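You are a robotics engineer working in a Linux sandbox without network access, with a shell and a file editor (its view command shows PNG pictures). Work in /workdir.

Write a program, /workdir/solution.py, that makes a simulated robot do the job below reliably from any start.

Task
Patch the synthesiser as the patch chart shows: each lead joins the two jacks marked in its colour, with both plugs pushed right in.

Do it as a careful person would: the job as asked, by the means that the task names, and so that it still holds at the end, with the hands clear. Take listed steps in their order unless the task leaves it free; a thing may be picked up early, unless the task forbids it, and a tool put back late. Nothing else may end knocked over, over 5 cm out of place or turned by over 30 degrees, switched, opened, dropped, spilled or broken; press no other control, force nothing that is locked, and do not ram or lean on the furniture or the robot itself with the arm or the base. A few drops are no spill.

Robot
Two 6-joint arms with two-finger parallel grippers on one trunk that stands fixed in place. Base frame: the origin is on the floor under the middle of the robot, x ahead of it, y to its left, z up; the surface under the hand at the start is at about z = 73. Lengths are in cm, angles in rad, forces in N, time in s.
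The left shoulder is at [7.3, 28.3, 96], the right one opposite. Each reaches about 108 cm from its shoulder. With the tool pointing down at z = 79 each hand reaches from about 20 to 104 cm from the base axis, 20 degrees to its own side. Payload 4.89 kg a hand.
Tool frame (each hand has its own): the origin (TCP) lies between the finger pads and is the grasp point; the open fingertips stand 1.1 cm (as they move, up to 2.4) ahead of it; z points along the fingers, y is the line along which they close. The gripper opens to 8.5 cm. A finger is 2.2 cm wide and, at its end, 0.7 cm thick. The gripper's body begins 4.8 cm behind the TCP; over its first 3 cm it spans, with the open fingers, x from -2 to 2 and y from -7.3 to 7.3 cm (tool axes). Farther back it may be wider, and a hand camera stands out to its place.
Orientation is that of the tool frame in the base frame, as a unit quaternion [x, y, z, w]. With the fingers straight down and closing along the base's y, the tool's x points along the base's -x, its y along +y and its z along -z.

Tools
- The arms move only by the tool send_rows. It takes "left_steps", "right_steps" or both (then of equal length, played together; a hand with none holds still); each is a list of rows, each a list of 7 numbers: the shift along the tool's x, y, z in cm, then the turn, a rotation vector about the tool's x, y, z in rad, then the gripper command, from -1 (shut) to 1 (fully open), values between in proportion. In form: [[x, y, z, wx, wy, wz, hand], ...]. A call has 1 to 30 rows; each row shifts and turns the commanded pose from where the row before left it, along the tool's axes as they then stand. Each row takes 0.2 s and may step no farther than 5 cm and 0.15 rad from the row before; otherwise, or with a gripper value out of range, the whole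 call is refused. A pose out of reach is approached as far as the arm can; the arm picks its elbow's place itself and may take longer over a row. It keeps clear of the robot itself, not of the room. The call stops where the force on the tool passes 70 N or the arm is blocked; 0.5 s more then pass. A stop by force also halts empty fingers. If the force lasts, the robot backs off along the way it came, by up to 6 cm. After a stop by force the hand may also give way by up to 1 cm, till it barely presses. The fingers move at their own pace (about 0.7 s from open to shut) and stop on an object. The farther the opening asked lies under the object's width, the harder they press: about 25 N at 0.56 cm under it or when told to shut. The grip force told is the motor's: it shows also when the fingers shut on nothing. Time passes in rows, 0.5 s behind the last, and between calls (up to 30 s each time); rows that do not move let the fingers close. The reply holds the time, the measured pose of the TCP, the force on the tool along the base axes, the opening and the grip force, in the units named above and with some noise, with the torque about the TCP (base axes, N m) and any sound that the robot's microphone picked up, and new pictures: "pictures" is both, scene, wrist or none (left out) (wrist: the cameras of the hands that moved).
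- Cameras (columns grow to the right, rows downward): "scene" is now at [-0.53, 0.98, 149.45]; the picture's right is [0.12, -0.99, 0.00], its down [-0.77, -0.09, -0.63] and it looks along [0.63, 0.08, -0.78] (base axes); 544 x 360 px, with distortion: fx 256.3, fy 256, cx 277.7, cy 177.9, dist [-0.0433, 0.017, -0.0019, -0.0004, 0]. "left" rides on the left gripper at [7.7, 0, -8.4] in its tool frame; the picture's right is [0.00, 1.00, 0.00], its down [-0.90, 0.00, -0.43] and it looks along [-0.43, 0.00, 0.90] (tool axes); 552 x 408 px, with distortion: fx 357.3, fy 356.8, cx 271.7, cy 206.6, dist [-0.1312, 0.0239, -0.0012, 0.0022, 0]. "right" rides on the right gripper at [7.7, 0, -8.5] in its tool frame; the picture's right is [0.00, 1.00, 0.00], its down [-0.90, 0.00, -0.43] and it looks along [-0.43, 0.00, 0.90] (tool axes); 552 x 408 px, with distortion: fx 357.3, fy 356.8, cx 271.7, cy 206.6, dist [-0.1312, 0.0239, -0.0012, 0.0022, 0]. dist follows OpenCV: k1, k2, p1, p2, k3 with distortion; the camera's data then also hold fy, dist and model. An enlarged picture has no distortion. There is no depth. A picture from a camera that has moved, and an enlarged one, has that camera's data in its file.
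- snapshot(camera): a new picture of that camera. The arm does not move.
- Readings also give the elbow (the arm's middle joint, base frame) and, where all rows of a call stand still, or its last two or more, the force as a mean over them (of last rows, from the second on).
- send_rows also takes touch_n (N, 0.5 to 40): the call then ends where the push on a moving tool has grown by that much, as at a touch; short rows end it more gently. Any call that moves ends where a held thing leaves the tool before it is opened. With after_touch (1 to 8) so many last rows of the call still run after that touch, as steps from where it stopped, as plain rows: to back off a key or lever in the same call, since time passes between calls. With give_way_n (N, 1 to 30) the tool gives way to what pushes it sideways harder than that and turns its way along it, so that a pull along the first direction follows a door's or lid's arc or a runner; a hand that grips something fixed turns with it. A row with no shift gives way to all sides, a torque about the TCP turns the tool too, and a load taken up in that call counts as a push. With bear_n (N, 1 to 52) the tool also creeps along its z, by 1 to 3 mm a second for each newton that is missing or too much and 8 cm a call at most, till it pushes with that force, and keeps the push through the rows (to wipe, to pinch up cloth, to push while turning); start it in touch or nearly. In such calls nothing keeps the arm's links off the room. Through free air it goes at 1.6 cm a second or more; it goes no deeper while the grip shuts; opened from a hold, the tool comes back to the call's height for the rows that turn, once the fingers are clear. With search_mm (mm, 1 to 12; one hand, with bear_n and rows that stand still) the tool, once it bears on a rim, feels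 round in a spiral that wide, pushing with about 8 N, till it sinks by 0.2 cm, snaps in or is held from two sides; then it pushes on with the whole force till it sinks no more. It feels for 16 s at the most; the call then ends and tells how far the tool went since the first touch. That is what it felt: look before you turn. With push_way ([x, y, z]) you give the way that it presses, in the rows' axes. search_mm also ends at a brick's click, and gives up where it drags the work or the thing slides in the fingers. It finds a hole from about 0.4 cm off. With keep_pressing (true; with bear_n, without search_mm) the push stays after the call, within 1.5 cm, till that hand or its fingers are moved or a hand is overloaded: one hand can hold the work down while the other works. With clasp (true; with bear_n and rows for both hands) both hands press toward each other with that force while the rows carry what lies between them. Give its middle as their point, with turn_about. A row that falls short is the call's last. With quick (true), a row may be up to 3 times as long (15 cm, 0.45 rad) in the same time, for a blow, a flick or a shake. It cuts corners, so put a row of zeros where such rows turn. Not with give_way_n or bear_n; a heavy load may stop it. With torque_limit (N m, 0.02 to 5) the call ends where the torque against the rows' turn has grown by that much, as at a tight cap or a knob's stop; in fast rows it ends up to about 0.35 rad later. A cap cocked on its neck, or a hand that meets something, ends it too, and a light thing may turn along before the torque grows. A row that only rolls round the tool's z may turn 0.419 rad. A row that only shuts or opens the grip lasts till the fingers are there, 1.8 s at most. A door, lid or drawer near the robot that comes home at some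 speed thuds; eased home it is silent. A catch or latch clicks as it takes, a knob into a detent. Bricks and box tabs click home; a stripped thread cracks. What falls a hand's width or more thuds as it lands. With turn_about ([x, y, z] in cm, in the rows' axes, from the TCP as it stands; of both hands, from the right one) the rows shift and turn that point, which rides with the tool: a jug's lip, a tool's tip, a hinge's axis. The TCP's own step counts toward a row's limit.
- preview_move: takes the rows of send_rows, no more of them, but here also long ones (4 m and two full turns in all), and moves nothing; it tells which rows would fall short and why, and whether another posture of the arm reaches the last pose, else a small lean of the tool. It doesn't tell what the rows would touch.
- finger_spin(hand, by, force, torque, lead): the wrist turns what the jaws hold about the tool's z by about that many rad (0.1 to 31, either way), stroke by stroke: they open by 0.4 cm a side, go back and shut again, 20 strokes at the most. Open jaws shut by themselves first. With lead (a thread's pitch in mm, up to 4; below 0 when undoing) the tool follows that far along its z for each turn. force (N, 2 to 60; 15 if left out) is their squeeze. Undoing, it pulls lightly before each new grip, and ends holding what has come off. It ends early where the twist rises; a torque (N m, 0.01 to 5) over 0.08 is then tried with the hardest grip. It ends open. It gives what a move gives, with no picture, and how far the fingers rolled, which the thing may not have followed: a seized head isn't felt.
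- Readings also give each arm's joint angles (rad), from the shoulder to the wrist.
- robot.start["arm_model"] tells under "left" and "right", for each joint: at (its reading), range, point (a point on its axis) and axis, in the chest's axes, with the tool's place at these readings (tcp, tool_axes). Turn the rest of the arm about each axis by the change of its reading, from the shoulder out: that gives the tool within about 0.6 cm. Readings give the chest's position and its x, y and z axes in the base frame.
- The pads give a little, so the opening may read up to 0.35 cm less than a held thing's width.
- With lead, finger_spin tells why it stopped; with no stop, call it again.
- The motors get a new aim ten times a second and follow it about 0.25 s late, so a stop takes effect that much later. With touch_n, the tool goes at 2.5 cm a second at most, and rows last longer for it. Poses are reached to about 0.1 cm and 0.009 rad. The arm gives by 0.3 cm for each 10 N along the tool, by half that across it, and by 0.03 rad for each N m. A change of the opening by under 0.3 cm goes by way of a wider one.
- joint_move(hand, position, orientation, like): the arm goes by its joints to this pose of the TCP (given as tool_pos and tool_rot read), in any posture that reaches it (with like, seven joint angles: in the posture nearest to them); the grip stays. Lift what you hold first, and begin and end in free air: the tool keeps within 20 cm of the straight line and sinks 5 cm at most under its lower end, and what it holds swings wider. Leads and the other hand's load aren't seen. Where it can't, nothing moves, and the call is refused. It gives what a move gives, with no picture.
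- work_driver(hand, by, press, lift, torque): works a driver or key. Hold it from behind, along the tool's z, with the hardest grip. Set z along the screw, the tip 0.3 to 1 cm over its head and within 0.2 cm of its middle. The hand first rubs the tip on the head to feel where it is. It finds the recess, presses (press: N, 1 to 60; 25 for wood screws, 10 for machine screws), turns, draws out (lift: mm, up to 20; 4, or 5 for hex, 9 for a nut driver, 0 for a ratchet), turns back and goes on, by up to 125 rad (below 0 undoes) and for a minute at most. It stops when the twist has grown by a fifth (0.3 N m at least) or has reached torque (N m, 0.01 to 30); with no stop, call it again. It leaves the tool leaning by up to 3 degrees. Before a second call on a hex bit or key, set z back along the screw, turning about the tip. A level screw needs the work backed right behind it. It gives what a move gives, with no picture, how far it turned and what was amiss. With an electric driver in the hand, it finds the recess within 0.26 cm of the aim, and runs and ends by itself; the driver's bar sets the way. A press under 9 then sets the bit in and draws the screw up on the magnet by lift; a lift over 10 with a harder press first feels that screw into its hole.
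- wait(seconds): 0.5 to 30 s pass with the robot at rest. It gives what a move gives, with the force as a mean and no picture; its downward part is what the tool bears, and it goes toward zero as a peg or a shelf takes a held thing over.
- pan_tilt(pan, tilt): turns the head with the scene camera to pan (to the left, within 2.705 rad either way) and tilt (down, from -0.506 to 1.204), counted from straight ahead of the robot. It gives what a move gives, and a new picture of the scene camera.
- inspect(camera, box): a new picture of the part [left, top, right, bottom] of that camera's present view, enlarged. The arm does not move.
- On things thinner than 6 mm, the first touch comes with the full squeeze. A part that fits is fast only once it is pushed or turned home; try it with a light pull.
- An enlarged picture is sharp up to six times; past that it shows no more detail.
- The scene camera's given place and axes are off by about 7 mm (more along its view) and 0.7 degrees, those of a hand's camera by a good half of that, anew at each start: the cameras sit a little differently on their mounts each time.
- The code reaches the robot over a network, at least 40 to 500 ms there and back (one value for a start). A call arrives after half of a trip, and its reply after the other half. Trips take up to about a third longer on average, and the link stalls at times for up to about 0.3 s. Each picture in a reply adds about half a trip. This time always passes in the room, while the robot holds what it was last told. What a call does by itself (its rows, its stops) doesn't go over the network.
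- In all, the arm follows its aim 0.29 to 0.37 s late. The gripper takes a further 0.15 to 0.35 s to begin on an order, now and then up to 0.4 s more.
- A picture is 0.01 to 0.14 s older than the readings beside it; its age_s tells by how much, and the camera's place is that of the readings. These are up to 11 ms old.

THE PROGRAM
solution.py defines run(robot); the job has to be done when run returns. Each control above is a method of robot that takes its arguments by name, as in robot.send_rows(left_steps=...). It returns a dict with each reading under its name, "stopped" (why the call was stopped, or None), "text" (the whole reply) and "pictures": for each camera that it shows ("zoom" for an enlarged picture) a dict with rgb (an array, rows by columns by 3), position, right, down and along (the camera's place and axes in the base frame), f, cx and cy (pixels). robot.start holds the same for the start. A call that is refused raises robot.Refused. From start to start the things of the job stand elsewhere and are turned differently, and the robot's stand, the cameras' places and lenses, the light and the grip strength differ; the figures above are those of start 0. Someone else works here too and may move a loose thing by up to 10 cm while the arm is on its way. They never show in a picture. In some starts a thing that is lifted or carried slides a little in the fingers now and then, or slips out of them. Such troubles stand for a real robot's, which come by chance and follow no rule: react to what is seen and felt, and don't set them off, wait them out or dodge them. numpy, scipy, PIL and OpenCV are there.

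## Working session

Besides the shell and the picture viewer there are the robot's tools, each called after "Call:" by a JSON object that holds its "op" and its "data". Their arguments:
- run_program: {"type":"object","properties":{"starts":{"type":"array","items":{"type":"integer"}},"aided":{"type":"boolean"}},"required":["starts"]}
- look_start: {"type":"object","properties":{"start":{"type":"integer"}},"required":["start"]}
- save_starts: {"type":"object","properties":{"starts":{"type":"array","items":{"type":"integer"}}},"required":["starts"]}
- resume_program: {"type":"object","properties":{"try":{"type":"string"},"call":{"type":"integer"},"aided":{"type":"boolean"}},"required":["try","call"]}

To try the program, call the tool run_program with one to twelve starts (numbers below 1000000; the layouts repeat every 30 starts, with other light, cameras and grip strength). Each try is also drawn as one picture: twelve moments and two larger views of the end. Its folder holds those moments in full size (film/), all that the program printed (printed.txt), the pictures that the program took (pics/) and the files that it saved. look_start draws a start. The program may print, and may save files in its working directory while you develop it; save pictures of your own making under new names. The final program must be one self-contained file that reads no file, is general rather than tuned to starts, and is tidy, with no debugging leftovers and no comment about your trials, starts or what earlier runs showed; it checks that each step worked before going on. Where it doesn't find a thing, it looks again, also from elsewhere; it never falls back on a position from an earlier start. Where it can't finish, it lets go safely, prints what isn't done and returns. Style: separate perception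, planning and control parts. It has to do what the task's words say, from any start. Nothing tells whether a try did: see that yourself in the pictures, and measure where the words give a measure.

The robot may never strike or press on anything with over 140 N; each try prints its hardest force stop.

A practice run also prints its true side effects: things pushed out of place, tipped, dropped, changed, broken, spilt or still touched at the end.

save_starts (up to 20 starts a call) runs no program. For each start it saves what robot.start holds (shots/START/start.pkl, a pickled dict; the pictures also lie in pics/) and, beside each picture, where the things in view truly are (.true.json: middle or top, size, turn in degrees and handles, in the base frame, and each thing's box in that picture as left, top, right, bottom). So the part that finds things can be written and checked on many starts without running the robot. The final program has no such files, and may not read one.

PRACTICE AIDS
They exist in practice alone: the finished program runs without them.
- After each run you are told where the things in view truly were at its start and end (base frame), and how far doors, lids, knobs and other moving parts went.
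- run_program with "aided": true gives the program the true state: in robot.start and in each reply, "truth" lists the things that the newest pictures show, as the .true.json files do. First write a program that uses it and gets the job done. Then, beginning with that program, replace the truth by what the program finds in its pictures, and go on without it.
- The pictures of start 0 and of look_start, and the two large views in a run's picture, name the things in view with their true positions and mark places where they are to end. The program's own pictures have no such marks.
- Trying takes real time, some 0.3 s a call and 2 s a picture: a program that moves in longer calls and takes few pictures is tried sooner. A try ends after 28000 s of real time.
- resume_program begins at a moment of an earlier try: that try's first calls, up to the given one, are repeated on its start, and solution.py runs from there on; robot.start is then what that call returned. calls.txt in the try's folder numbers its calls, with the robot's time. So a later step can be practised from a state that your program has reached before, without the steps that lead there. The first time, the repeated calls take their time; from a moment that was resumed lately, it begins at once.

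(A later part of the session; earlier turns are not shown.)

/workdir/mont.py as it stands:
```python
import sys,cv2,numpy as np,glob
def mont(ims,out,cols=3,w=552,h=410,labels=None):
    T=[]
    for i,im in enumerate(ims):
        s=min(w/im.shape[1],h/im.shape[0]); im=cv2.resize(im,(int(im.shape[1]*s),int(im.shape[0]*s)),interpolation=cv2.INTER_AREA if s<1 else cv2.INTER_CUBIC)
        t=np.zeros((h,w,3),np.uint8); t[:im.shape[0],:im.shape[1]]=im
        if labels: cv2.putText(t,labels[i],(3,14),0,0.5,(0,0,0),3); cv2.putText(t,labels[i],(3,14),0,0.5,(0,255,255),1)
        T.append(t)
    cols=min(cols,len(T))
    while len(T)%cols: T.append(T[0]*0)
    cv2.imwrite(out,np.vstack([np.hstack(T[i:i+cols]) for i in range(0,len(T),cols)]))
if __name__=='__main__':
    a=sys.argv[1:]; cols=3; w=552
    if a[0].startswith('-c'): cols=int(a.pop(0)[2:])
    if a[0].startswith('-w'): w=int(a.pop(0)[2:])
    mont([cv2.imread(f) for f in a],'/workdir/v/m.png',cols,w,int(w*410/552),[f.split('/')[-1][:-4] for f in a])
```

Call:
{"op": "run_program", "data": {"starts": [62,63,64,65,66,67,68,70,71,72,73,74], "aided": false}}

```text
start 62: the program ran to its end; ended at 575 s after 350 calls; force stops 0; side effects: none; picture: runs/032_start62/film.png
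truly, at the start (base frame, cm): red patch lead middle [71.7, 23.9, 73.2]; red patch plug middle [56.4, 28.8, 73.5], turned 69.0 degrees; red patch plug middle [88.0, 22.8, 73.5], turned -90.0 degrees; yellow patch lead middle [63.3, 21.0, 73.2]; yellow patch plug middle [47.0, 22.5, 73.5], turned -102.0 degrees; yellow patch plug middle [79.6, 19.7, 73.5], turned 86.0 degrees; blue patch lead middle [64.7, -22.7, 73.2]; blue patch plug middle [81.1, -22.8, 73.5], turned -138.0 degrees; green patch lead middle [64.7, -25.5, 73.2]; green patch plug middle [81.1, -25.7, 73.5], turned -93.0 degrees; purple patch lead middle [64.3, -30.8, 73.2]; purple patch plug middle [80.7, -29.2, 73.5], turned 97.0 degrees; synthesiser amplifier knob middle [56.2, -15.2, 78.7], turned to 0.0 degrees (shut 0.0, open 280.0); synthesiser modulator knob middle [57.9, -11.0, 78.7], turned to 140.0 degrees (shut 0.0, open 280.0); synthesiser envelope knob middle [59.7, -6.7, 78.7], turned to 0.0 degrees (shut 0.0, open 280.0); red t-shirt middle [63.9, -49.7, 74.0]
truly, at the end (base frame, cm): red patch lead middle [62.7, 3.2, 87.0]; red patch plug middle [60.7, 6.8, 79.1], turned -120.0 degrees; red patch plug middle [58.8, 2.3, 79.1], turned -112.0 degrees; yellow patch lead middle [54.9, -5.3, 86.6]; yellow patch plug middle [54.8, 4.0, 79.1], turned -121.0 degrees; yellow patch plug middle [52.2, -13.5, 79.1], turned -112.0 degrees; blue patch lead middle [56.1, -4.1, 87.2]; blue patch plug middle [51.7, -3.4, 79.1], turned 88.0 degrees; blue patch plug middle [57.5, -0.8, 79.1], turned 60.0 degrees; green patch lead middle [59.6, -0.1, 85.7]; green patch plug middle [54.0, -9.3, 79.1], turned 86.0 degrees; green patch plug middle [62.0, 9.9, 79.1], turned 47.0 degrees; purple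 patch lead middle [59.0, 3.1, 86.5]; purple patch plug middle [55.8, -5.1, 79.1], turned 82.0 degrees; purple patch plug middle [57.9, 11.6, 79.1], turned 58.0 degrees; extra long block middle [66.8, 43.5, 78.2], turned -95.0 degrees
truly, parts that move: synthesiser amplifier knob turns from 0 (shut) to 280 (open) degrees: 0 at the start, 0 to 0 on the way, 0 at the end; synthesiser modulator knob turns from 0 (shut) to 280 (open) degrees: 140 at the start, 140 to 140 on the way, 140 at the end; synthesiser envelope knob turns from 0 (shut) to 280 (open) degrees: 0 at the start, 0 to 0 on the way, 0 at the end; synthesiser oscillator knob turns from 0 (shut) to 280 (open) degrees: 0 at the start, 0 to 0 on the way, 0 at the end; synthesiser filter knob turns from 0 (shut) to 280 (open) degrees: 140 at the start, 140 to 140 on the way, 140 at the end

start 63: the program ran to its end; ended at 668 s after 375 calls; force stops 0; side effects: none; picture: runs/032_start63/film.png
truly, at the start (base frame, cm): red patch lead middle [70.7, 23.6, 73.2]; red patch plug middle [54.3, 23.6, 73.5], turned 93.0 degrees; red patch plug middle [87.1, 23.6, 73.5], turned -99.0 degrees; yellow patch lead middle [78.3, 20.1, 73.2]; yellow patch plug middle [61.9, 20.6, 73.5], turned -95.0 degrees; yellow patch plug middle [94.7, 19.7, 73.5], turned 90.0 degrees; blue patch lead middle [73.9, -11.1, 73.2]; blue patch plug middle [57.6, -12.1, 73.5], turned 96.0 degrees; blue patch plug middle [90.3, -10.1, 73.5], turned -134.0 degrees; green patch lead middle [71.0, -23.1, 73.2]; green patch plug middle [54.7, -21.6, 73.5], turned 86.0 degrees; green patch plug middle [87.3, -24.8, 73.5], turned -98.0 degrees; purple patch lead middle [73.8, -32.1, 73.2]; purple patch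 plug middle [57.5, -30.4, 73.5], turned -99.0 degrees; purple patch plug middle [90.1, -33.7, 73.5], turned 86.0 degrees; synthesiser amplifier knob middle [74.8, -15.0, 78.7], turned to 0.0 degrees (shut 0.0, open 280.0)
truly, at the end (base frame, cm): red patch lead middle [77.6, 4.5, 86.9]; red patch plug middle [74.7, 7.6, 79.1], turned -111.0 degrees; red patch plug middle [73.8, 2.9, 79.1], turned -98.0 degrees; yellow patch lead middle [71.8, -5.3, 86.5]; yellow patch plug middle [69.5, 3.7, 79.1], turned -115.0 degrees; yellow patch plug middle [70.6, -14.0, 79.1], turned -90.0 degrees; blue patch lead middle [72.1, 0.0, 86.7]; blue patch plug middle [73.2, -0.5, 79.1], turned -151.0 degrees; blue patch plug middle [68.0, -4.2, 79.1], turned -89.0 degrees; green patch lead middle [75.1, 0.7, 85.6]; green patch plug middle [71.5, -9.5, 79.1], turned 104.0 degrees; green patch plug middle [75.4, 10.9, 79.1], turned 65.0 degrees; purple patch lead middle [73.6, 3.6, 86.6]; purple patch plug middle [72.4, -5.0, 79.1], turned 96.0 degrees; purple patch plug middle [71.0, 11.8, 79.1], turned 67.0 degrees; extra long block middle [76.8, 43.5, 78.2], turned -95.0 degrees
truly, parts that move: synthesiser amplifier knob turns from 0 (shut) to 280 (open) degrees: 0 at the start, 0 to 0 on the way, 0 at the end; synthesiser oscillator knob turns from 0 (shut) to 280 (open) degrees: 0 at the start, 0 to 0 on the way, 0 at the end; synthesiser modulator knob turns from 0 (shut) to 280 (open) degrees: 140 at the start, 140 to 140 on the way, 140 at the end; synthesiser filter knob turns from 0 (shut) to 280 (open) degrees: 140 at the start, 140 to 140 on the way, 140 at the end; synthesiser envelope knob turns from 0 (shut) to 280 (open) degrees: 0 at the start, 0 to 0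 on the way, 0 at the end

start 64: the program ran to its end; ended at 628 s after 385 calls; force stops 0; side effects: none; picture: runs/032_start64/film.png
truly, at the start (base frame, cm): red patch lead middle [89.5, 21.6, 73.2]; red patch plug middle [73.3, 24.2, 73.5], turned 84.0 degrees; red patch plug middle [105.7, 19.0, 73.5], turned -108.0 degrees; yellow patch lead middle [82.0, 12.3, 73.2]; yellow patch plug middle [65.7, 10.3, 73.5], turned -85.0 degrees; yellow patch plug middle [98.2, 14.4, 73.5], turned 99.0 degrees; blue patch lead middle [79.1, -11.3, 73.2]; blue patch plug middle [62.8, -9.4, 73.5], turned 86.0 degrees; blue patch plug middle [95.4, -13.3, 73.5], turned -150.0 degrees; green patch lead middle [78.2, -20.3, 73.2]; green patch plug middle [61.9, -21.9, 73.5], turned 97.0 degrees; green patch plug middle [94.5, -18.8, 73.5], turned -87.0 degrees; purple patch lead middle [82.1, -29.6, 73.2]; purple patch plug middle [65.9, -31.8, 73.5], turned -85.0 degrees; purple patch plug middle [98.4, -27.3, 73.5], turned 100.0 degrees; synthesiser oscillator knob middle [83.6, 10.4, 78.7], turned to 0.0 degrees (shut 0.0, open 280.0)
truly, at the end (base frame, cm): red patch lead middle [82.8, 6.6, 87.0]; red patch plug middle [79.4, 8.7, 79.1], turned -95.0 degrees; red patch plug middle [79.9, 3.9, 79.1], turned -76.0 degrees; yellow patch lead middle [78.9, -4.9, 86.7]; yellow patch plug middle [82.0, -13.2, 79.1], turned 116.0 degrees; yellow patch plug middle [75.5, 3.4, 79.1], turned 90.0 degrees; blue patch lead middle [79.6, -2.8, 88.0]; blue patch plug middle [80.3, 0.5, 79.1], turned -103.0 degrees; blue patch plug middle [76.5, -4.6, 79.1], turned -80.0 degrees; green patch lead middle [81.8, 2.2, 85.7]; green patch plug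 middle [81.4, -8.6, 79.1], turned 114.0 degrees; green patch plug middle [79.0, 12.0, 79.1], turned 83.0 degrees; purple patch lead middle [79.4, 4.5, 86.7]; purple patch plug middle [80.9, -4.1, 79.1], turned 110.0 degrees; purple patch plug middle [74.6, 11.5, 79.1], turned 85.0 degrees
truly, parts that move: synthesiser oscillator knob turns from 0 (shut) to 280 (open) degrees: 0 at the start, 0 to 0 on the way, 0 at the end; synthesiser amplifier knob turns from 0 (shut) to 280 (open) degrees: 0 at the start, 0 to 0 on the way, 0 at the end; synthesiser modulator knob turns from 0 (shut) to 280 (open) degrees: 140 at the start, 140 to 140 on the way, 140 at the end; synthesiser envelope knob turns from 0 (shut) to 280 (open) degrees: 0 at the start, 0 to 0 on the way, 0 at the end; synthesiser filter knob turns from 0 (shut) to 280 (open) degrees: 140 at the start, 140 to 140 on the way, 140 at the end

start 65: the program ran to its end; ended at 737 s after 400 calls; force stops 0; side effects: none; picture: runs/032_start65/film.png
truly, at the start (base frame, cm): red patch lead middle [69.1, 25.0, 73.2]; red patch plug middle [52.8, 27.2, 73.5], turned 85.0 degrees; red patch plug middle [85.3, 22.8, 73.5], turned -107.0 degrees; yellow patch lead middle [54.3, 16.4, 73.2]; yellow patch plug middle [38.7, 21.5, 73.5], turned -110.0 degrees; yellow patch plug middle [69.9, 11.4, 73.5], turned 74.0 degrees; blue patch lead middle [53.6, -14.5, 73.2]; blue patch plug middle [37.5, -11.3, 73.5], turned 87.0 degrees; blue patch plug middle [69.7, -17.7, 73.5], turned -140.0 degrees; green patch lead middle [55.9, -16.8, 73.4]; green patch plug middle [39.8, -20.1, 73.5], turned 100.0 degrees; green patch plug middle [72.1, -14.4, 73.5], turned -82.0 degrees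; purple patch lead middle [57.2, -27.7, 73.2]; purple patch plug middle [41.2, -24.2, 73.5], turned -105.0 degrees; purple patch plug middle [73.3, -31.2, 73.5], turned 79.0 degrees; synthesiser oscillator knob middle [58.8, 13.0, 78.7], turned to 0.0 degrees (shut 0.0, open 280.0)
truly, at the end (base frame, cm): red patch lead middle [57.5, 9.2, 86.9]; red patch plug middle [54.5, 12.0, 79.1], turned -105.0 degrees; red patch plug middle [53.9, 7.2, 79.1], turned -92.0 degrees; yellow patch lead middle [50.8, -1.1, 86.9]; yellow patch plug middle [51.7, -9.8, 79.1], turned 92.0 degrees; yellow patch plug middle [49.5, 7.8, 79.1], turned -31.0 degrees; blue patch lead middle [51.7, 3.9, 87.4]; blue patch plug middle [53.5, 3.9, 79.1], turned -121.0 degrees; blue patch plug middle [48.5, -0.2, 79.1], turned -88.0 degrees; green patch lead middle [55.2, 5.2, 85.6]; green patch plug middle [52.3, -5.3, 79.1], turned 152.0 degrees; green patch plug middle [54.9, 15.4, 79.1], turned 14.0 degrees; purple patch lead middle [53.7, 8.1, 86.5]; purple patch plug middle [52.9, -0.7, 79.1], turned 97.0 degrees; purple patch plug middle [50.6, 15.9, 79.1], turned 83.0 degrees; extra long block middle [61.8, 48.5, 78.2], turned -95.0 degrees
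truly, parts that move: synthesiser oscillator knob turns from 0 (shut) to 280 (open) degrees: 0 at the start, 0 to 0 on the way, 0 at the end; synthesiser amplifier knob turns from 0 (shut) to 280 (open) degrees: 0 at the start, 0 to 0 on the way, 0 at the end; synthesiser filter knob turns from 0 (shut) to 280 (open) degrees: 140 at the start, 140 to 140 on the way, 140 at the end; synthesiser modulator knob turns from 0 (shut) to 280 (open) degrees: 140 at the start, 140 to 140 on the way, 140 at the end; synthesiser envelope knob turns from 0 (shut) to 280 (open) degrees: 0 at the start, 0 to 0 on the way, 0 at the end

start 66: the program ran to its end; ended at 602 s after 380 calls; force stops 0; side effects: none; picture: runs/032_start66/film.png
truly, at the start (base frame, cm): red patch lead middle [65.5, 15.2, 73.3]; red patch plug middle [49.9, 10.4, 73.5], turned -78.0 degrees; red patch plug middle [81.0, 20.0, 73.5], turned 102.0 degrees; yellow patch lead middle [64.0, 15.0, 73.3]; yellow patch plug middle [47.7, 17.1, 73.5], turned -97.0 degrees; yellow patch plug middle [80.2, 12.9, 73.5], turned 85.0 degrees; blue patch lead middle [69.6, -15.9, 73.2]; blue patch plug middle [53.3, -15.2, 73.5], turned 90.0 degrees; blue patch plug middle [86.0, -16.6, 73.5], turned -140.0 degrees; green patch lead middle [62.6, -26.5, 73.2]; green patch plug middle [46.2, -25.7, 73.5], turned 85.0 degrees; green patch plug middle [78.9, -27.5, 73.5], turned -97.0 degrees; purple patch lead middle [69.5, -27.9, 73.4]; purple patch plug middle [53.5, -23.9, 73.5], turned -99.0 degrees; purple patch plug middle [85.4, -31.6, 73.5], turned 79.0 degrees; synthesiser amplifier knob middle [69.8, -7.4, 78.7], turned to 0.0 degrees (shut 0.0, open 280.0)
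truly, at the end (base frame, cm): red patch lead middle [68.1, 12.2, 84.9]; red patch plug middle [64.2, 9.6, 79.1], turned 119.0 degrees; red patch plug middle [63.8, 14.4, 79.1], turned 99.0 degrees; yellow patch lead middle [63.9, 1.8, 86.4]; yellow patch plug middle [65.6, -7.5, 79.1], turned 131.0 degrees; yellow patch plug middle [59.8, 9.3, 79.1], turned 87.0 degrees; blue patch lead middle [65.1, 2.8, 86.8]; blue patch plug middle [60.4, 1.3, 79.1], turned 112.0 degrees; blue patch plug middle [64.4, 6.3, 79.1], turned 94.0 degrees; green patch lead middle [66.2, 7.8, 85.4]; green patch plug middle [65.2, -2.9, 79.1], turned 120.0 degrees; green patch plug middle [63.5, 17.8, 79.1], turned 76.0 degrees; purple patch lead middle [64.7, 10.6, 85.9]; purple patch plug middle [64.8, 1.7, 79.1], turned 119.0 degrees; purple patch plug middle [59.1, 17.4, 79.1], turned 83.0 degrees; extra long block middle [71.8, 48.5, 78.2], turned -95.0 degrees
truly, parts that move: synthesiser amplifier knob turns from 0 (shut) to 280 (open) degrees: 0 at the start, 0 to 0 on the way, 0 at the end; synthesiser modulator knob turns from 0 (shut) to 280 (open) degrees: 140 at the start, 140 to 140 on the way, 140 at the end; synthesiser oscillator knob turns from 0 (shut) to 280 (open) degrees: 0 at the start, 0 to 0 on the way, 0 at the end; synthesiser envelope knob turns from 0 (shut) to 280 (open) degrees: 0 at the start, 0 to 0 on the way, 0 at the end; synthesiser filter knob turns from 0 (shut) to 280 (open) degrees: 140 at the start, 140 to 140 on the way, 140 at the end

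start 67: the program ran to its end; ended at 556 s after 354 calls; force stops 0; side effects: none; picture: runs/032_start67/film.png
truly, at the start (base frame, cm): red patch lead middle [70.4, 35.4, 73.2]; red patch plug middle [54.0, 35.1, 73.5], turned 94.0 degrees; red patch plug middle [86.8, 35.6, 73.5], turned -98.0 degrees; yellow patch lead middle [72.1, 27.4, 73.2]; yellow patch plug middle [55.9, 29.6, 73.5], turned -101.0 degrees; yellow patch plug middle [88.4, 25.2, 73.5], turned 84.0 degrees; blue patch lead middle [69.2, -16.9, 73.3]; blue patch plug middle [54.4, -10.5, 73.5], turned -104.0 degrees; blue patch plug middle [83.2, -25.4, 73.5], turned 59.0 degrees; green patch lead middle [70.3, -16.0, 73.2]; green patch plug middle [53.9, -16.6, 73.5], turned 92.0 degrees; green patch plug middle [86.6, -14.7, 73.5], turned -86.0 degrees; purple patch lead middle [83.4, -19.2, 73.3]; purple patch plug middle [67.6, -23.4, 73.5], turned -80.0 degrees; purple patch plug middle [98.7, -13.3, 73.5], turned 111.0 degrees; synthesiser oscillator knob middle [76.5, 19.2, 78.7], turned to 0.0 degrees (shut 0.0, open 280.0)
truly, at the end (base frame, cm): red patch lead middle [75.0, 15.2, 86.9]; red patch plug middle [72.1, 18.0, 79.1], turned -119.0 degrees; red patch plug middle [71.5, 13.2, 79.1], turned -91.0 degrees; yellow patch lead middle [69.8, 4.9, 86.6]; yellow patch plug middle [67.1, 13.7, 79.1], turned -106.0 degrees; yellow patch plug middle [69.5, -3.9, 79.1], turned -86.0 degrees; blue patch lead middle [71.4, 7.1, 87.1]; blue patch plug middle [66.2, 5.8, 79.1], turned -80.0 degrees; blue patch plug middle [71.1, 9.9, 79.1], turned -106.0 degrees; green patch lead middle [72.9, 11.2, 85.7]; green patch plug middle [70.1, 0.7, 79.1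], turned 99.0 degrees; green patch plug middle [72.4, 21.4, 79.1], turned 67.0 degrees; purple patch lead middle [72.2, 14.1, 86.1]; purple patch plug middle [70.6, 5.3, 79.1], turned -1.0 degrees; purple patch plug middle [68.1, 21.9, 79.1], turned -175.0 degrees; extra long block middle [76.8, 53.5, 78.2], turned -95.0 degrees
truly, parts that move: synthesiser oscillator knob turns from 0 (shut) to 280 (open) degrees: 0 at the start, 0 to 0 on the way, 0 at the end; synthesiser amplifier knob turns from 0 (shut) to 280 (open) degrees: 0 at the start, 0 to 0 on the way, 0 at the end; synthesiser modulator knob turns from 0 (shut) to 280 (open) degrees: 140 at the start, 140 to 140 on the way, 140 at the end; synthesiser envelope knob turns from 0 (shut) to 280 (open) degrees: 0 at the start, 0 to 0 on the way, 0 at the end; synthesiser filter knob turns from 0 (shut) to 280 (open) degrees: 140 at the start, 140 to 140 on the way, 140 at the end

start 68: the program ran to its end; ended at 652 s after 361 calls; force stops 0; side effects: none; picture: runs/032_start68/film.png
truly, at the start (base frame, cm): red patch lead middle [68.4, 29.5, 73.2]; red patch plug middle [52.0, 29.2, 73.5], turned 94.0 degrees; red patch plug middle [84.8, 29.8, 73.5], turned -98.0 degrees; yellow patch lead middle [63.0, 16.4, 73.2]; yellow patch plug middle [46.9, 13.8, 73.5], turned -83.0 degrees; yellow patch plug middle [79.1, 19.5, 73.5], turned 102.0 degrees; blue patch lead middle [68.7, -17.3, 73.2]; blue patch plug middle [52.4, -18.6, 73.5], turned 97.0 degrees; blue patch plug middle [85.1, -16.1, 73.5], turned -133.0 degrees; green patch lead middle [64.8, -20.8, 73.2]; green patch plug middle [48.4, -21.6, 73.5], turned 94.0 degrees; green patch plug middle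 [81.1, -20.2, 73.5], turned -90.0 degrees; purple patch lead middle [66.3, -28.2, 73.2]; purple patch plug middle [50.0, -26.1, 73.5], turned -100.0 degrees; purple patch plug middle [82.6, -30.2, 73.5], turned 84.0 degrees; synthesiser oscillator knob middle [64.2, 14.7, 78.7], turned to 0.0 degrees (shut 0.0, open 280.0)
truly, at the end (base frame, cm): red patch lead middle [63.0, 10.7, 87.1]; red patch plug middle [60.0, 13.3, 79.1], turned -105.0 degrees; red patch plug middle [59.8, 8.5, 79.1], turned -85.0 degrees; yellow patch lead middle [58.5, 0.2, 86.7]; yellow patch plug middle [59.1, -8.7, 79.1], turned 107.0 degrees; yellow patch plug middle [55.4, 8.7, 79.1], turned 82.0 degrees; blue patch lead middle [59.2, -0.8, 85.4]; blue patch plug middle [59.6, 5.1, 79.1], turned 78.0 degrees; blue patch plug middle [55.1, 0.7, 79.1], turned 134.0 degrees; green patch lead middle [61.3, 6.5, 85.7]; green patch plug middle [59.3, -4.1, 79.1], turned 109.0 degrees; green patch plug middle [60.1, 16.7, 79.1], turned 69.0 degrees; purple patch lead middle [60.2, 9.3, 86.2]; purple patch plug middle [59.5, 0.5, 79.1], turned 106.0 degrees; purple patch plug middle [55.7, 16.9, 79.1], turned 76.0 degrees; extra long block middle [71.8, 48.5, 78.2], turned -95.0 degrees
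truly, parts that move: synthesiser oscillator knob turns from 0 (shut) to 280 (open) degrees: 0 at the start, 0 to 0 on the way, 0 at the end; synthesiser amplifier knob turns from 0 (shut) to 280 (open) degrees: 0 at the start, 0 to 0 on the way, 0 at the end; synthesiser filter knob turns from 0 (shut) to 280 (open) degrees: 140 at the start, 140 to 140 on the way, 140 at the end; synthesiser modulator knob turns from 0 (shut) to 280 (open) degrees: 140 at the start, 140 to 140 on the way, 140 at the end; synthesiser envelope knob turns from 0 (shut) to 280 (open) degrees: 0 at the start, 0 to 0 on the way, 0 at the end

start 70: the program ran to its end; ended at 590 s after 375 calls; force stops 0; side effects: none; picture: runs/032_start70/film.png
truly, at the start (base frame, cm): red patch lead middle [76.1, 23.0, 73.3]; red patch plug middle [60.1, 26.6, 73.5], turned 64.0 degrees; red patch plug middle [92.2, 19.9, 73.5], turned -101.0 degrees; yellow patch lead middle [68.5, 25.4, 73.2]; yellow patch plug middle [52.1, 25.3, 73.5], turned -94.0 degrees; yellow patch plug middle [84.8, 25.7, 73.5], turned 92.0 degrees; blue patch lead middle [63.4, -16.6, 73.2]; blue patch plug middle [47.1, -15.2, 73.5], turned 88.0 degrees; blue patch plug middle [79.7, -18.1, 73.5], turned -143.0 degrees; green patch lead middle [64.6, -23.7, 73.4]; green patch plug middle [48.8, -21.9, 73.5], turned 97.0 degrees; green patch plug middle [78.2, -31.9, 73.5], turned -131.0 degrees; purple patch lead middle [70.0, -26.7, 73.2]; purple patch plug middle [53.9, -29.4, 73.5], turned -89.0 degrees; purple patch plug middle [86.1, -23.5, 73.5], turned 98.0 degrees; synthesiser amplifier knob middle [67.7, -9.1, 78.7], turned to 0.0 degrees (shut 0.0, open 280.0)
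truly, at the end (base frame, cm): red patch lead middle [61.3, 13.5, 86.2]; red patch plug middle [60.9, 7.3, 79.1], turned -61.0 degrees; red patch plug middle [60.2, 12.0, 79.1], turned -145.0 degrees; yellow patch lead middle [61.7, -1.2, 86.5]; yellow patch plug middle [56.5, 6.6, 79.1], turned -89.0 degrees; yellow patch plug middle [63.4, -9.7, 79.1], turned -63.0 degrees; blue patch lead middle [62.2, 0.5, 86.9]; blue patch plug middle [57.7, -1.3, 79.1], turned 115.0 degrees; blue patch plug middle [61.4, 3.9, 79.1], turned 94.0 degrees; green patch lead middle [62.5, 5.6, 85.7]; green patch plug middle [62.8, -5.2, 79.1], turned 167.0 degrees; green patch plug middle [59.6, 15.4, 79.1], turned 31.0 degrees; purple patch lead middle [61.2, 8.1, 86.1]; purple patch plug middle [62.1, -0.6, 79.1], turned 116.0 degrees; purple patch plug middle [55.3, 14.7, 79.1], turned 84.0 degrees; extra long block middle [71.8, 48.5, 78.2], turned -95.0 degrees
truly, parts that move: synthesiser amplifier knob turns from 0 (shut) to 280 (open) degrees: 0 at the start, 0 to 0 on the way, 0 at the end; synthesiser oscillator knob turns from 0 (shut) to 280 (open) degrees: 0 at the start, 0 to 0 on the way, 0 at the end; synthesiser modulator knob turns from 0 (shut) to 280 (open) degrees: 140 at the start, 140 to 140 on the way, 140 at the end; synthesiser envelope knob turns from 0 (shut) to 280 (open) degrees: 0 at the start, 0 to 0 on the way, 0 at the end; synthesiser filter knob turns from 0 (shut) to 280 (open) degrees: 140 at the start, 140 to 140 on the way, 140 at the end

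start 71: the program ran to its end; ended at 688 s after 401 calls; force stops 0; side effects: none; picture: runs/032_start71/film.png
truly, at the start (base frame, cm): red patch lead middle [67.3, 24.1, 73.3]; red patch plug middle [50.9, 23.0, 73.5], turned 100.0 degrees; red patch plug middle [83.7, 24.8, 73.5], turned -88.0 degrees; yellow patch lead middle [65.8, 16.5, 73.2]; yellow patch plug middle [49.5, 14.6, 73.5], turned -87.0 degrees; yellow patch plug middle [82.1, 18.4, 73.5], turned 98.0 degrees; blue patch lead middle [69.2, -10.6, 73.2]; blue patch plug middle [52.9, -11.8, 73.5], turned 97.0 degrees; blue patch plug middle [85.6, -9.4, 73.5], turned 173.0 degrees; green patch lead middle [64.8, -16.8, 73.2]; green patch plug middle [48.4, -17.3, 73.5], turned 93.0 degrees; green patch plug middle [81.2, -16.5, 73.5], turned -91.0 degrees; purple patch lead middle [72.7, -18.9, 73.2]; purple patch plug middle [56.3, -18.3, 73.5], turned -95.0 degrees; purple patch plug middle [89.1, -19.5, 73.5], turned 89.0 degrees; synthesiser oscillator knob middle [67.7, 20.3, 78.7], turned to 0.0 degrees (shut 0.0, open 280.0)
truly, at the end (base frame, cm): red patch lead middle [63.2, 15.4, 85.9]; red patch plug middle [64.1, 13.4, 79.1], turned 61.0 degrees; red patch plug middle [63.7, 18.2, 79.1], turned 77.0 degrees; yellow patch lead middle [63.7, 5.0, 86.7]; yellow patch plug middle [65.5, -3.7, 79.1], turned 118.0 degrees; yellow patch plug middle [59.7, 13.0, 79.1], turned 88.0 degrees; blue patch lead middle [64.1, 7.0, 87.6]; blue patch plug middle [60.4, 5.1, 79.1], turned 109.0 degrees; blue patch plug middle [64.4, 10.0, 79.1], turned 91.0 degrees; green patch lead middle [66.2, 11.6, 85.5]; green patch plug middle [65.1, 0.9, 79.1], turned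 113.0 degrees; green patch plug middle [63.4, 21.6, 79.1], turned 80.0 degrees; purple patch lead middle [63.6, 12.9, 86.4]; purple patch plug middle [64.8, 5.4, 79.1], turned -51.0 degrees; purple patch plug middle [59.0, 21.2, 79.1], turned -100.0 degrees; extra long block middle [71.8, 53.5, 78.2], turned -95.0 degrees
truly, parts that move: synthesiser oscillator knob turns from 0 (shut) to 280 (open) degrees: 0 at the start, 0 to 0 on the way, 0 at the end; synthesiser amplifier knob turns from 0 (shut) to 280 (open) degrees: 0 at the start, 0 to 0 on the way, 0 at the end; synthesiser filter knob turns from 0 (shut) to 280 (open) degrees: 140 at the start, 140 to 140 on the way, 140 at the end; synthesiser envelope knob turns from 0 (shut) to 280 (open) degrees: 0 at the start, 0 to 0 on the way, 0 at the end; synthesiser modulator knob turns from 0 (shut) to 280 (open) degrees: 140 at the start, 140 to 140 on the way, 140 at the end

start 72: the program ran to its end; ended at 547 s after 353 calls; force stops 0; side effects: none; picture: runs/032_start72/film.png
truly, at the start (base frame, cm): red patch lead middle [59.2, 18.5, 73.2]; red patch plug middle [42.8, 19.3, 73.5], turned 90.0 degrees; red patch plug middle [75.6, 17.7, 73.5], turned -102.0 degrees; yellow patch lead middle [60.1, 14.3, 73.2]; yellow patch plug middle [43.7, 14.0, 73.5], turned -93.0 degrees; yellow patch plug middle [76.5, 14.7, 73.5], turned 93.0 degrees; blue patch lead middle [72.0, -29.5, 73.2]; blue patch plug middle [55.6, -28.8, 73.5], turned 90.0 degrees; blue patch plug middle [88.4, -30.2, 73.5], turned -140.0 degrees; green patch lead middle [57.6, -29.9, 73.2]; green patch plug middle [41.2, -29.0, 73.5], turned 88.0 degrees; green patch plug middle [73.9,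 -30.8, 73.5], turned -96.0 degrees; purple patch lead middle [60.2, -36.5, 73.2]; purple patch plug middle [44.2, -32.9, 73.5], turned -106.0 degrees; purple patch plug middle [76.3, -40.0, 73.5], turned 79.0 degrees; synthesiser oscillator knob middle [68.8, 2.5, 78.7], turned to 0.0 degrees (shut 0.0, open 280.0)
truly, at the end (base frame, cm): red patch lead middle [66.2, 3.6, 83.7]; red patch plug middle [63.1, -2.7, 79.1], turned -92.0 degrees; red patch plug middle [64.2, 1.9, 79.1], turned -151.0 degrees; yellow patch lead middle [60.9, -10.8, 86.2]; yellow patch plug middle [58.8, -1.6, 79.1], turned -109.0 degrees; yellow patch plug middle [58.8, -19.4, 79.1], turned -99.0 degrees; blue patch lead middle [60.2, -11.7, 85.7]; blue patch plug middle [62.2, -6.0, 79.1], turned 70.0 degrees; blue patch plug middle [56.8, -9.4, 79.1], turned 115.0 degrees; green patch lead middle [64.3, -5.1, 85.5]; green patch plug middle [60.0, -14.9, 79.1], turned 90.0 degrees; green patch plug middle [65.1, 5.2, 79.1], turned 59.0 degrees; purple patch lead middle [63.6, -2.0, 86.1]; purple patch plug middle [61.1, -10.5, 79.1], turned 94.0 degrees; purple patch plug middle [60.8, 6.3, 79.1], turned 67.0 degrees; extra long block middle [66.8, 38.5, 78.2], turned -95.0 degrees
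truly, parts that move: synthesiser oscillator knob turns from 0 (shut) to 280 (open) degrees: 0 at the start, 0 to 0 on the way, 0 at the end; synthesiser amplifier knob turns from 0 (shut) to 280 (open) degrees: 0 at the start, 0 to 0 on the way, 0 at the end; synthesiser modulator knob turns from 0 (shut) to 280 (open) degrees: 140 at the start, 140 to 140 on the way, 140 at the end; synthesiser filter knob turns from 0 (shut) to 280 (open) degrees: 140 at the start, 140 to 140 on the way, 140 at the end; synthesiser envelope knob turns from 0 (shut) to 280 (open) degrees: 0 at the start, 0 to 0 on the way, 0 at the end

start 73: the program ran to its end; ended at 701 s after 387 calls; force stops 0; side effects: none; picture: runs/032_start73/film.png
truly, at the start (base frame, cm): red patch lead middle [64.4, 18.3, 73.2]; red patch plug middle [48.1, 19.0, 73.5], turned 89.0 degrees; red patch plug middle [80.8, 17.5, 73.5], turned -95.0 degrees; yellow patch lead middle [64.6, 24.6, 73.2]; yellow patch plug middle [48.2, 24.5, 73.5], turned -93.0 degrees; yellow patch plug middle [81.0, 24.8, 73.5], turned 92.0 degrees; blue patch lead middle [69.0, -7.7, 73.2]; blue patch plug middle [53.1, -3.9, 73.5], turned 79.0 degrees; green patch lead middle [72.5, -19.2, 73.2]; green patch plug middle [56.2, -21.2, 73.5], turned 98.0 degrees; green patch plug middle [88.7, -17.4, 73.5], turned -86.0 degrees; purple patch lead middle [64.8, -17.7, 73.2]; purple patch plug middle [48.4, -18.7, 73.5], turned -89.0 degrees; purple patch plug middle [81.1, -16.6, 73.5], turned 95.0 degrees; synthesiser oscillator knob middle [70.6, 12.1, 78.7], turned to 0.0 degrees (shut 0.0, open 280.0); extra long block middle [71.8, 48.5, 78.2], turned -95.0 degrees
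truly, at the end (base frame, cm): red patch lead middle [70.1, 8.2, 86.3]; red patch plug middle [66.6, 5.7, 79.1], turned 104.0 degrees; red patch plug middle [66.3, 10.6, 79.1], turned 88.0 degrees; yellow patch lead middle [67.0, -1.5, 85.7]; yellow patch plug middle [67.4, -11.4, 79.1], turned -77.0 degrees; yellow patch plug middle [62.2, 5.6, 79.1], turned -130.0 degrees; blue patch lead middle [67.2, 1.3, 86.7]; blue patch plug middle [66.7, 2.4, 79.1], turned -97.0 degrees; blue patch plug middle [62.6, -2.5, 79.1], turned -170.0 degrees; green patch lead middle [68.4, 3.9, 85.6]; green patch plug middle [67.2, -6.8, 79.1], turned 110.0 degrees; green patch plug middle [66.2, 13.9, 79.1], turned 81.0 degrees; purple patch lead middle [66.8, 6.6, 86.2]; purple patch plug middle [67.0, -2.2, 79.1], turned 109.0 degrees; purple patch plug middle [61.8, 13.7, 79.1], turned 84.0 degrees; extra long block middle [71.8, 48.5, 78.2], turned -95.0 degrees
truly, parts that move: synthesiser oscillator knob turns from 0 (shut) to 280 (open) degrees: 0 at the start, 0 to 0 on the way, 0 at the end; synthesiser amplifier knob turns from 0 (shut) to 280 (open) degrees: 0 at the start, 0 to 0 on the way, 0 at the end; synthesiser filter knob turns from 0 (shut) to 280 (open) degrees: 140 at the start, 140 to 140 on the way, 140 at the end; synthesiser modulator knob turns from 0 (shut) to 280 (open) degrees: 140 at the start, 140 to 140 on the way, 140 at the end; synthesiser envelope knob turns from 0 (shut) to 280 (open) degrees: 0 at the start, 0 to 0 on the way, 0 at the end
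blue lead: the move stopped: stopped in row 16 (right hand): the held thing left the tool; the commanded pose is now the measured one

start 74: the program ran to its end; ended at 547 s after 362 calls; force stops 0; side effects: none; picture: runs/032_start74/film.png
truly, at the start (base frame, cm): red patch lead middle [80.1, 18.4, 73.2]; red patch plug middle [63.8, 19.8, 73.5], turned 88.0 degrees; red patch plug middle [96.5, 16.9, 73.5], turned -104.0 degrees; yellow patch lead middle [68.1, 14.5, 73.2]; yellow patch plug middle [51.7, 13.9, 73.5], turned -91.0 degrees; yellow patch plug middle [84.5, 15.2, 73.5], turned 94.0 degrees; blue patch lead middle [73.1, -29.5, 73.3]; blue patch plug middle [57.0, -26.5, 73.5], turned 77.0 degrees; blue patch plug middle [89.4, -31.4, 73.5], turned -94.0 degrees; green patch lead middle [64.7, -28.3, 73.2]; green patch plug middle [48.5, -31.0, 73.5], turned 99.0 degrees; green patch plug middle [80.9, -25.7, 73.5], turned -84.0 degrees; purple patch lead middle [81.6, -34.5, 73.2]; purple patch plug middle [65.2, -35.4, 73.5], turned -90.0 degrees; purple patch plug middle [97.9, -33.5, 73.5], turned 95.0 degrees; synthesiser amplifier knob middle [65.7, -19.4, 78.7], turned to 0.0 degrees (shut 0.0, open 280.0)
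truly, at the end (base frame, cm): red patch lead middle [62.7, 0.0, 86.3]; red patch plug middle [58.5, 1.8, 79.1], turned -92.0 degrees; red patch plug middle [59.1, -3.0, 79.1], turned -72.0 degrees; yellow patch lead middle [60.3, -10.6, 86.1]; yellow patch plug middle [61.5, -20.0, 79.1], turned -71.0 degrees; yellow patch plug middle [54.8, -3.6, 79.1], turned -124.0 degrees; blue patch lead middle [60.8, -9.1, 86.5]; blue patch plug middle [55.9, -11.5, 79.1], turned 111.0 degrees; blue patch plug middle [59.6, -6.3, 79.1], turned 92.0 degrees; green patch lead middle [61.5, -5.1, 85.2]; green patch plug middle [58.0, 5.1, 79.1], turned 91.0 degrees; green patch plug middle [60.9, -15.5, 79.1], turned 132.0 degrees; purple patch lead middle [59.5, -2.1, 86.1]; purple patch plug middle [60.2, -10.9, 79.1], turned 113.0 degrees; purple patch plug middle [53.7, 4.6, 79.1], turned 81.0 degrees; extra long block middle [71.8, 38.5, 78.2], turned -95.0 degrees
truly, parts that move: synthesiser amplifier knob turns from 0 (shut) to 280 (open) degrees: 0 at the start, 0 to 0 on the way, 0 at the end; synthesiser modulator knob turns from 0 (shut) to 280 (open) degrees: 140 at the start, 140 to 140 on the way, 140 at the end; synthesiser oscillator knob turns from 0 (shut) to 280 (open) degrees: 0 at the start, 0 to 0 on the way, 0 at the end; synthesiser filter knob turns from 0 (shut) to 280 (open) degrees: 140 at the start, 140 to 140 on the way, 140 at the end; synthesiser envelope knob turns from 0 (shut) to 280 (open) degrees: 0 at the start, 0 to 0 on the way, 0 at the end
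```

```bash
cd /workdir; cp -r src old/src_032; ls runs/032_start73 runs/032_start73/film; grep -n -B12 -A10 "left the tool" runs/032_start73/calls.txt | cut -c1-220; python3 mont.py -c4 -w400 $(for d in runs/032_*; do ls $d/pics/*_right.png | sort -t/ -k4 -n | tail -1; done)
```

```text
runs/032_start73:
calls.txt
film
film.png
pics
printed.txt
solution.py

runs/032_start73/film:
00_0s.png
01_18s.png
02_57s.png
03_82s.png
04_122s.png
05_160s.png
06_227s.png
07_281s.png
08_392s.png
09_493s.png
10_644s.png
11_701s.png
```

View /workdir/v/m.png

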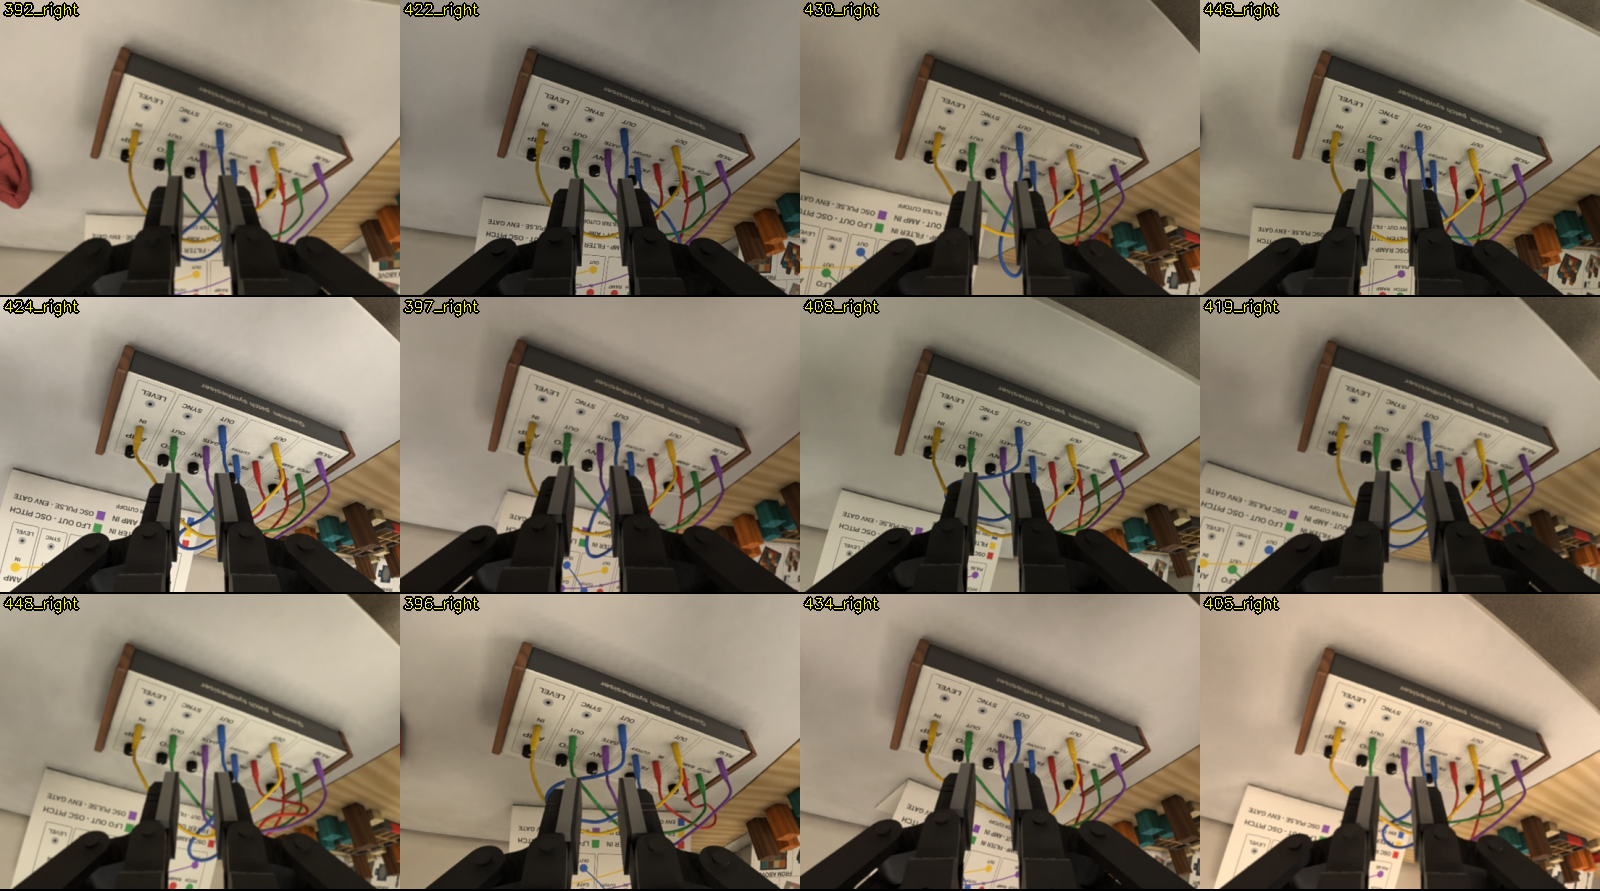

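```bash
cd /workdir && head -3 runs/032_start73/calls.txt | cut -c1-200; grep -n -i "stop\|held" runs/032_start73/calls.txt | cut -c1-160 | head -30; grep -n "wait" runs/032_start73/calls.txt | cut -c1-80 | tail -22; ls runs/032_start73/pics | grep png | sed -n 78,105p | tr '\n' ' '
```

```text
1 2.2 s send_rows
2 2.5 s snapshot
3 3.2 s snapshot
40:40 81.6 s wait
53:53 102.4 s wait
103:103 197.9 s wait
118:118 221.7 s wait
173:173 325.2 s wait
188:188 348.0 s wait
252:252 470.7 s wait
257:257 482.1 s wait
273:273 510.0 s wait
321:321 602.2 s wait
335:335 624.8 s wait
276_right.png 296_right.png 297_zoom.png 299_zoom.png 301_zoom.png 313_left.png 314_zoom.png 316_zoom.png 318_zoom.png 325_left.png 327_left.png 328_zoom.png 329_zoom.png 333_zoom.png 337_right.png 339_right.png 340_zoom.png 341_zoom.png 348_zoom.png 352_left.png 354_zoom.png 364_right.png 365_zoom.png 367_zoom.png 369_zoom.png 379_left.png 380_zoom.png 382_zoom.png 
```

```bash
cd /workdir && sed -n 228,258p runs/032_start73/calls.txt | tr '\n' ';'; python3 mont.py -c3 -w530 runs/032_start73/pics/276_right.png runs/032_start73/pics/296_right.png runs/032_start73/film/09_493s.png
```

```text
228 411.6 s send_rows;229 411.8 s snapshot;230 416.4 s send_rows;231 416.7 s inspect;232 418.4 s send_rows;233 420.5 s send_rows;234 422.1 s send_rows;235 423.2 s send_rows;236 425.4 s send_rows;237 425.7 s snapshot;238 427.7 s send_rows;239 428.9 s send_rows;240 431.1 s send_rows;241 432.6 s send_rows;242 435.9 s send_rows;243 442.9 s send_rows;244 449.8 s send_rows;245 452.2 s send_rows;246 453.7 s send_rows;247 456.2 s send_rows;248 461.7 s send_rows;249 465.9 s send_rows;250 467.5 s send_rows;251 469.4 s send_rows;252 470.7 s wait;253 475.5 s send_rows;254 479.5 s send_rows;255 479.8 s snapshot;256 480.3 s inspect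;257 482.1 s wait;258 482.3 s inspect;
```

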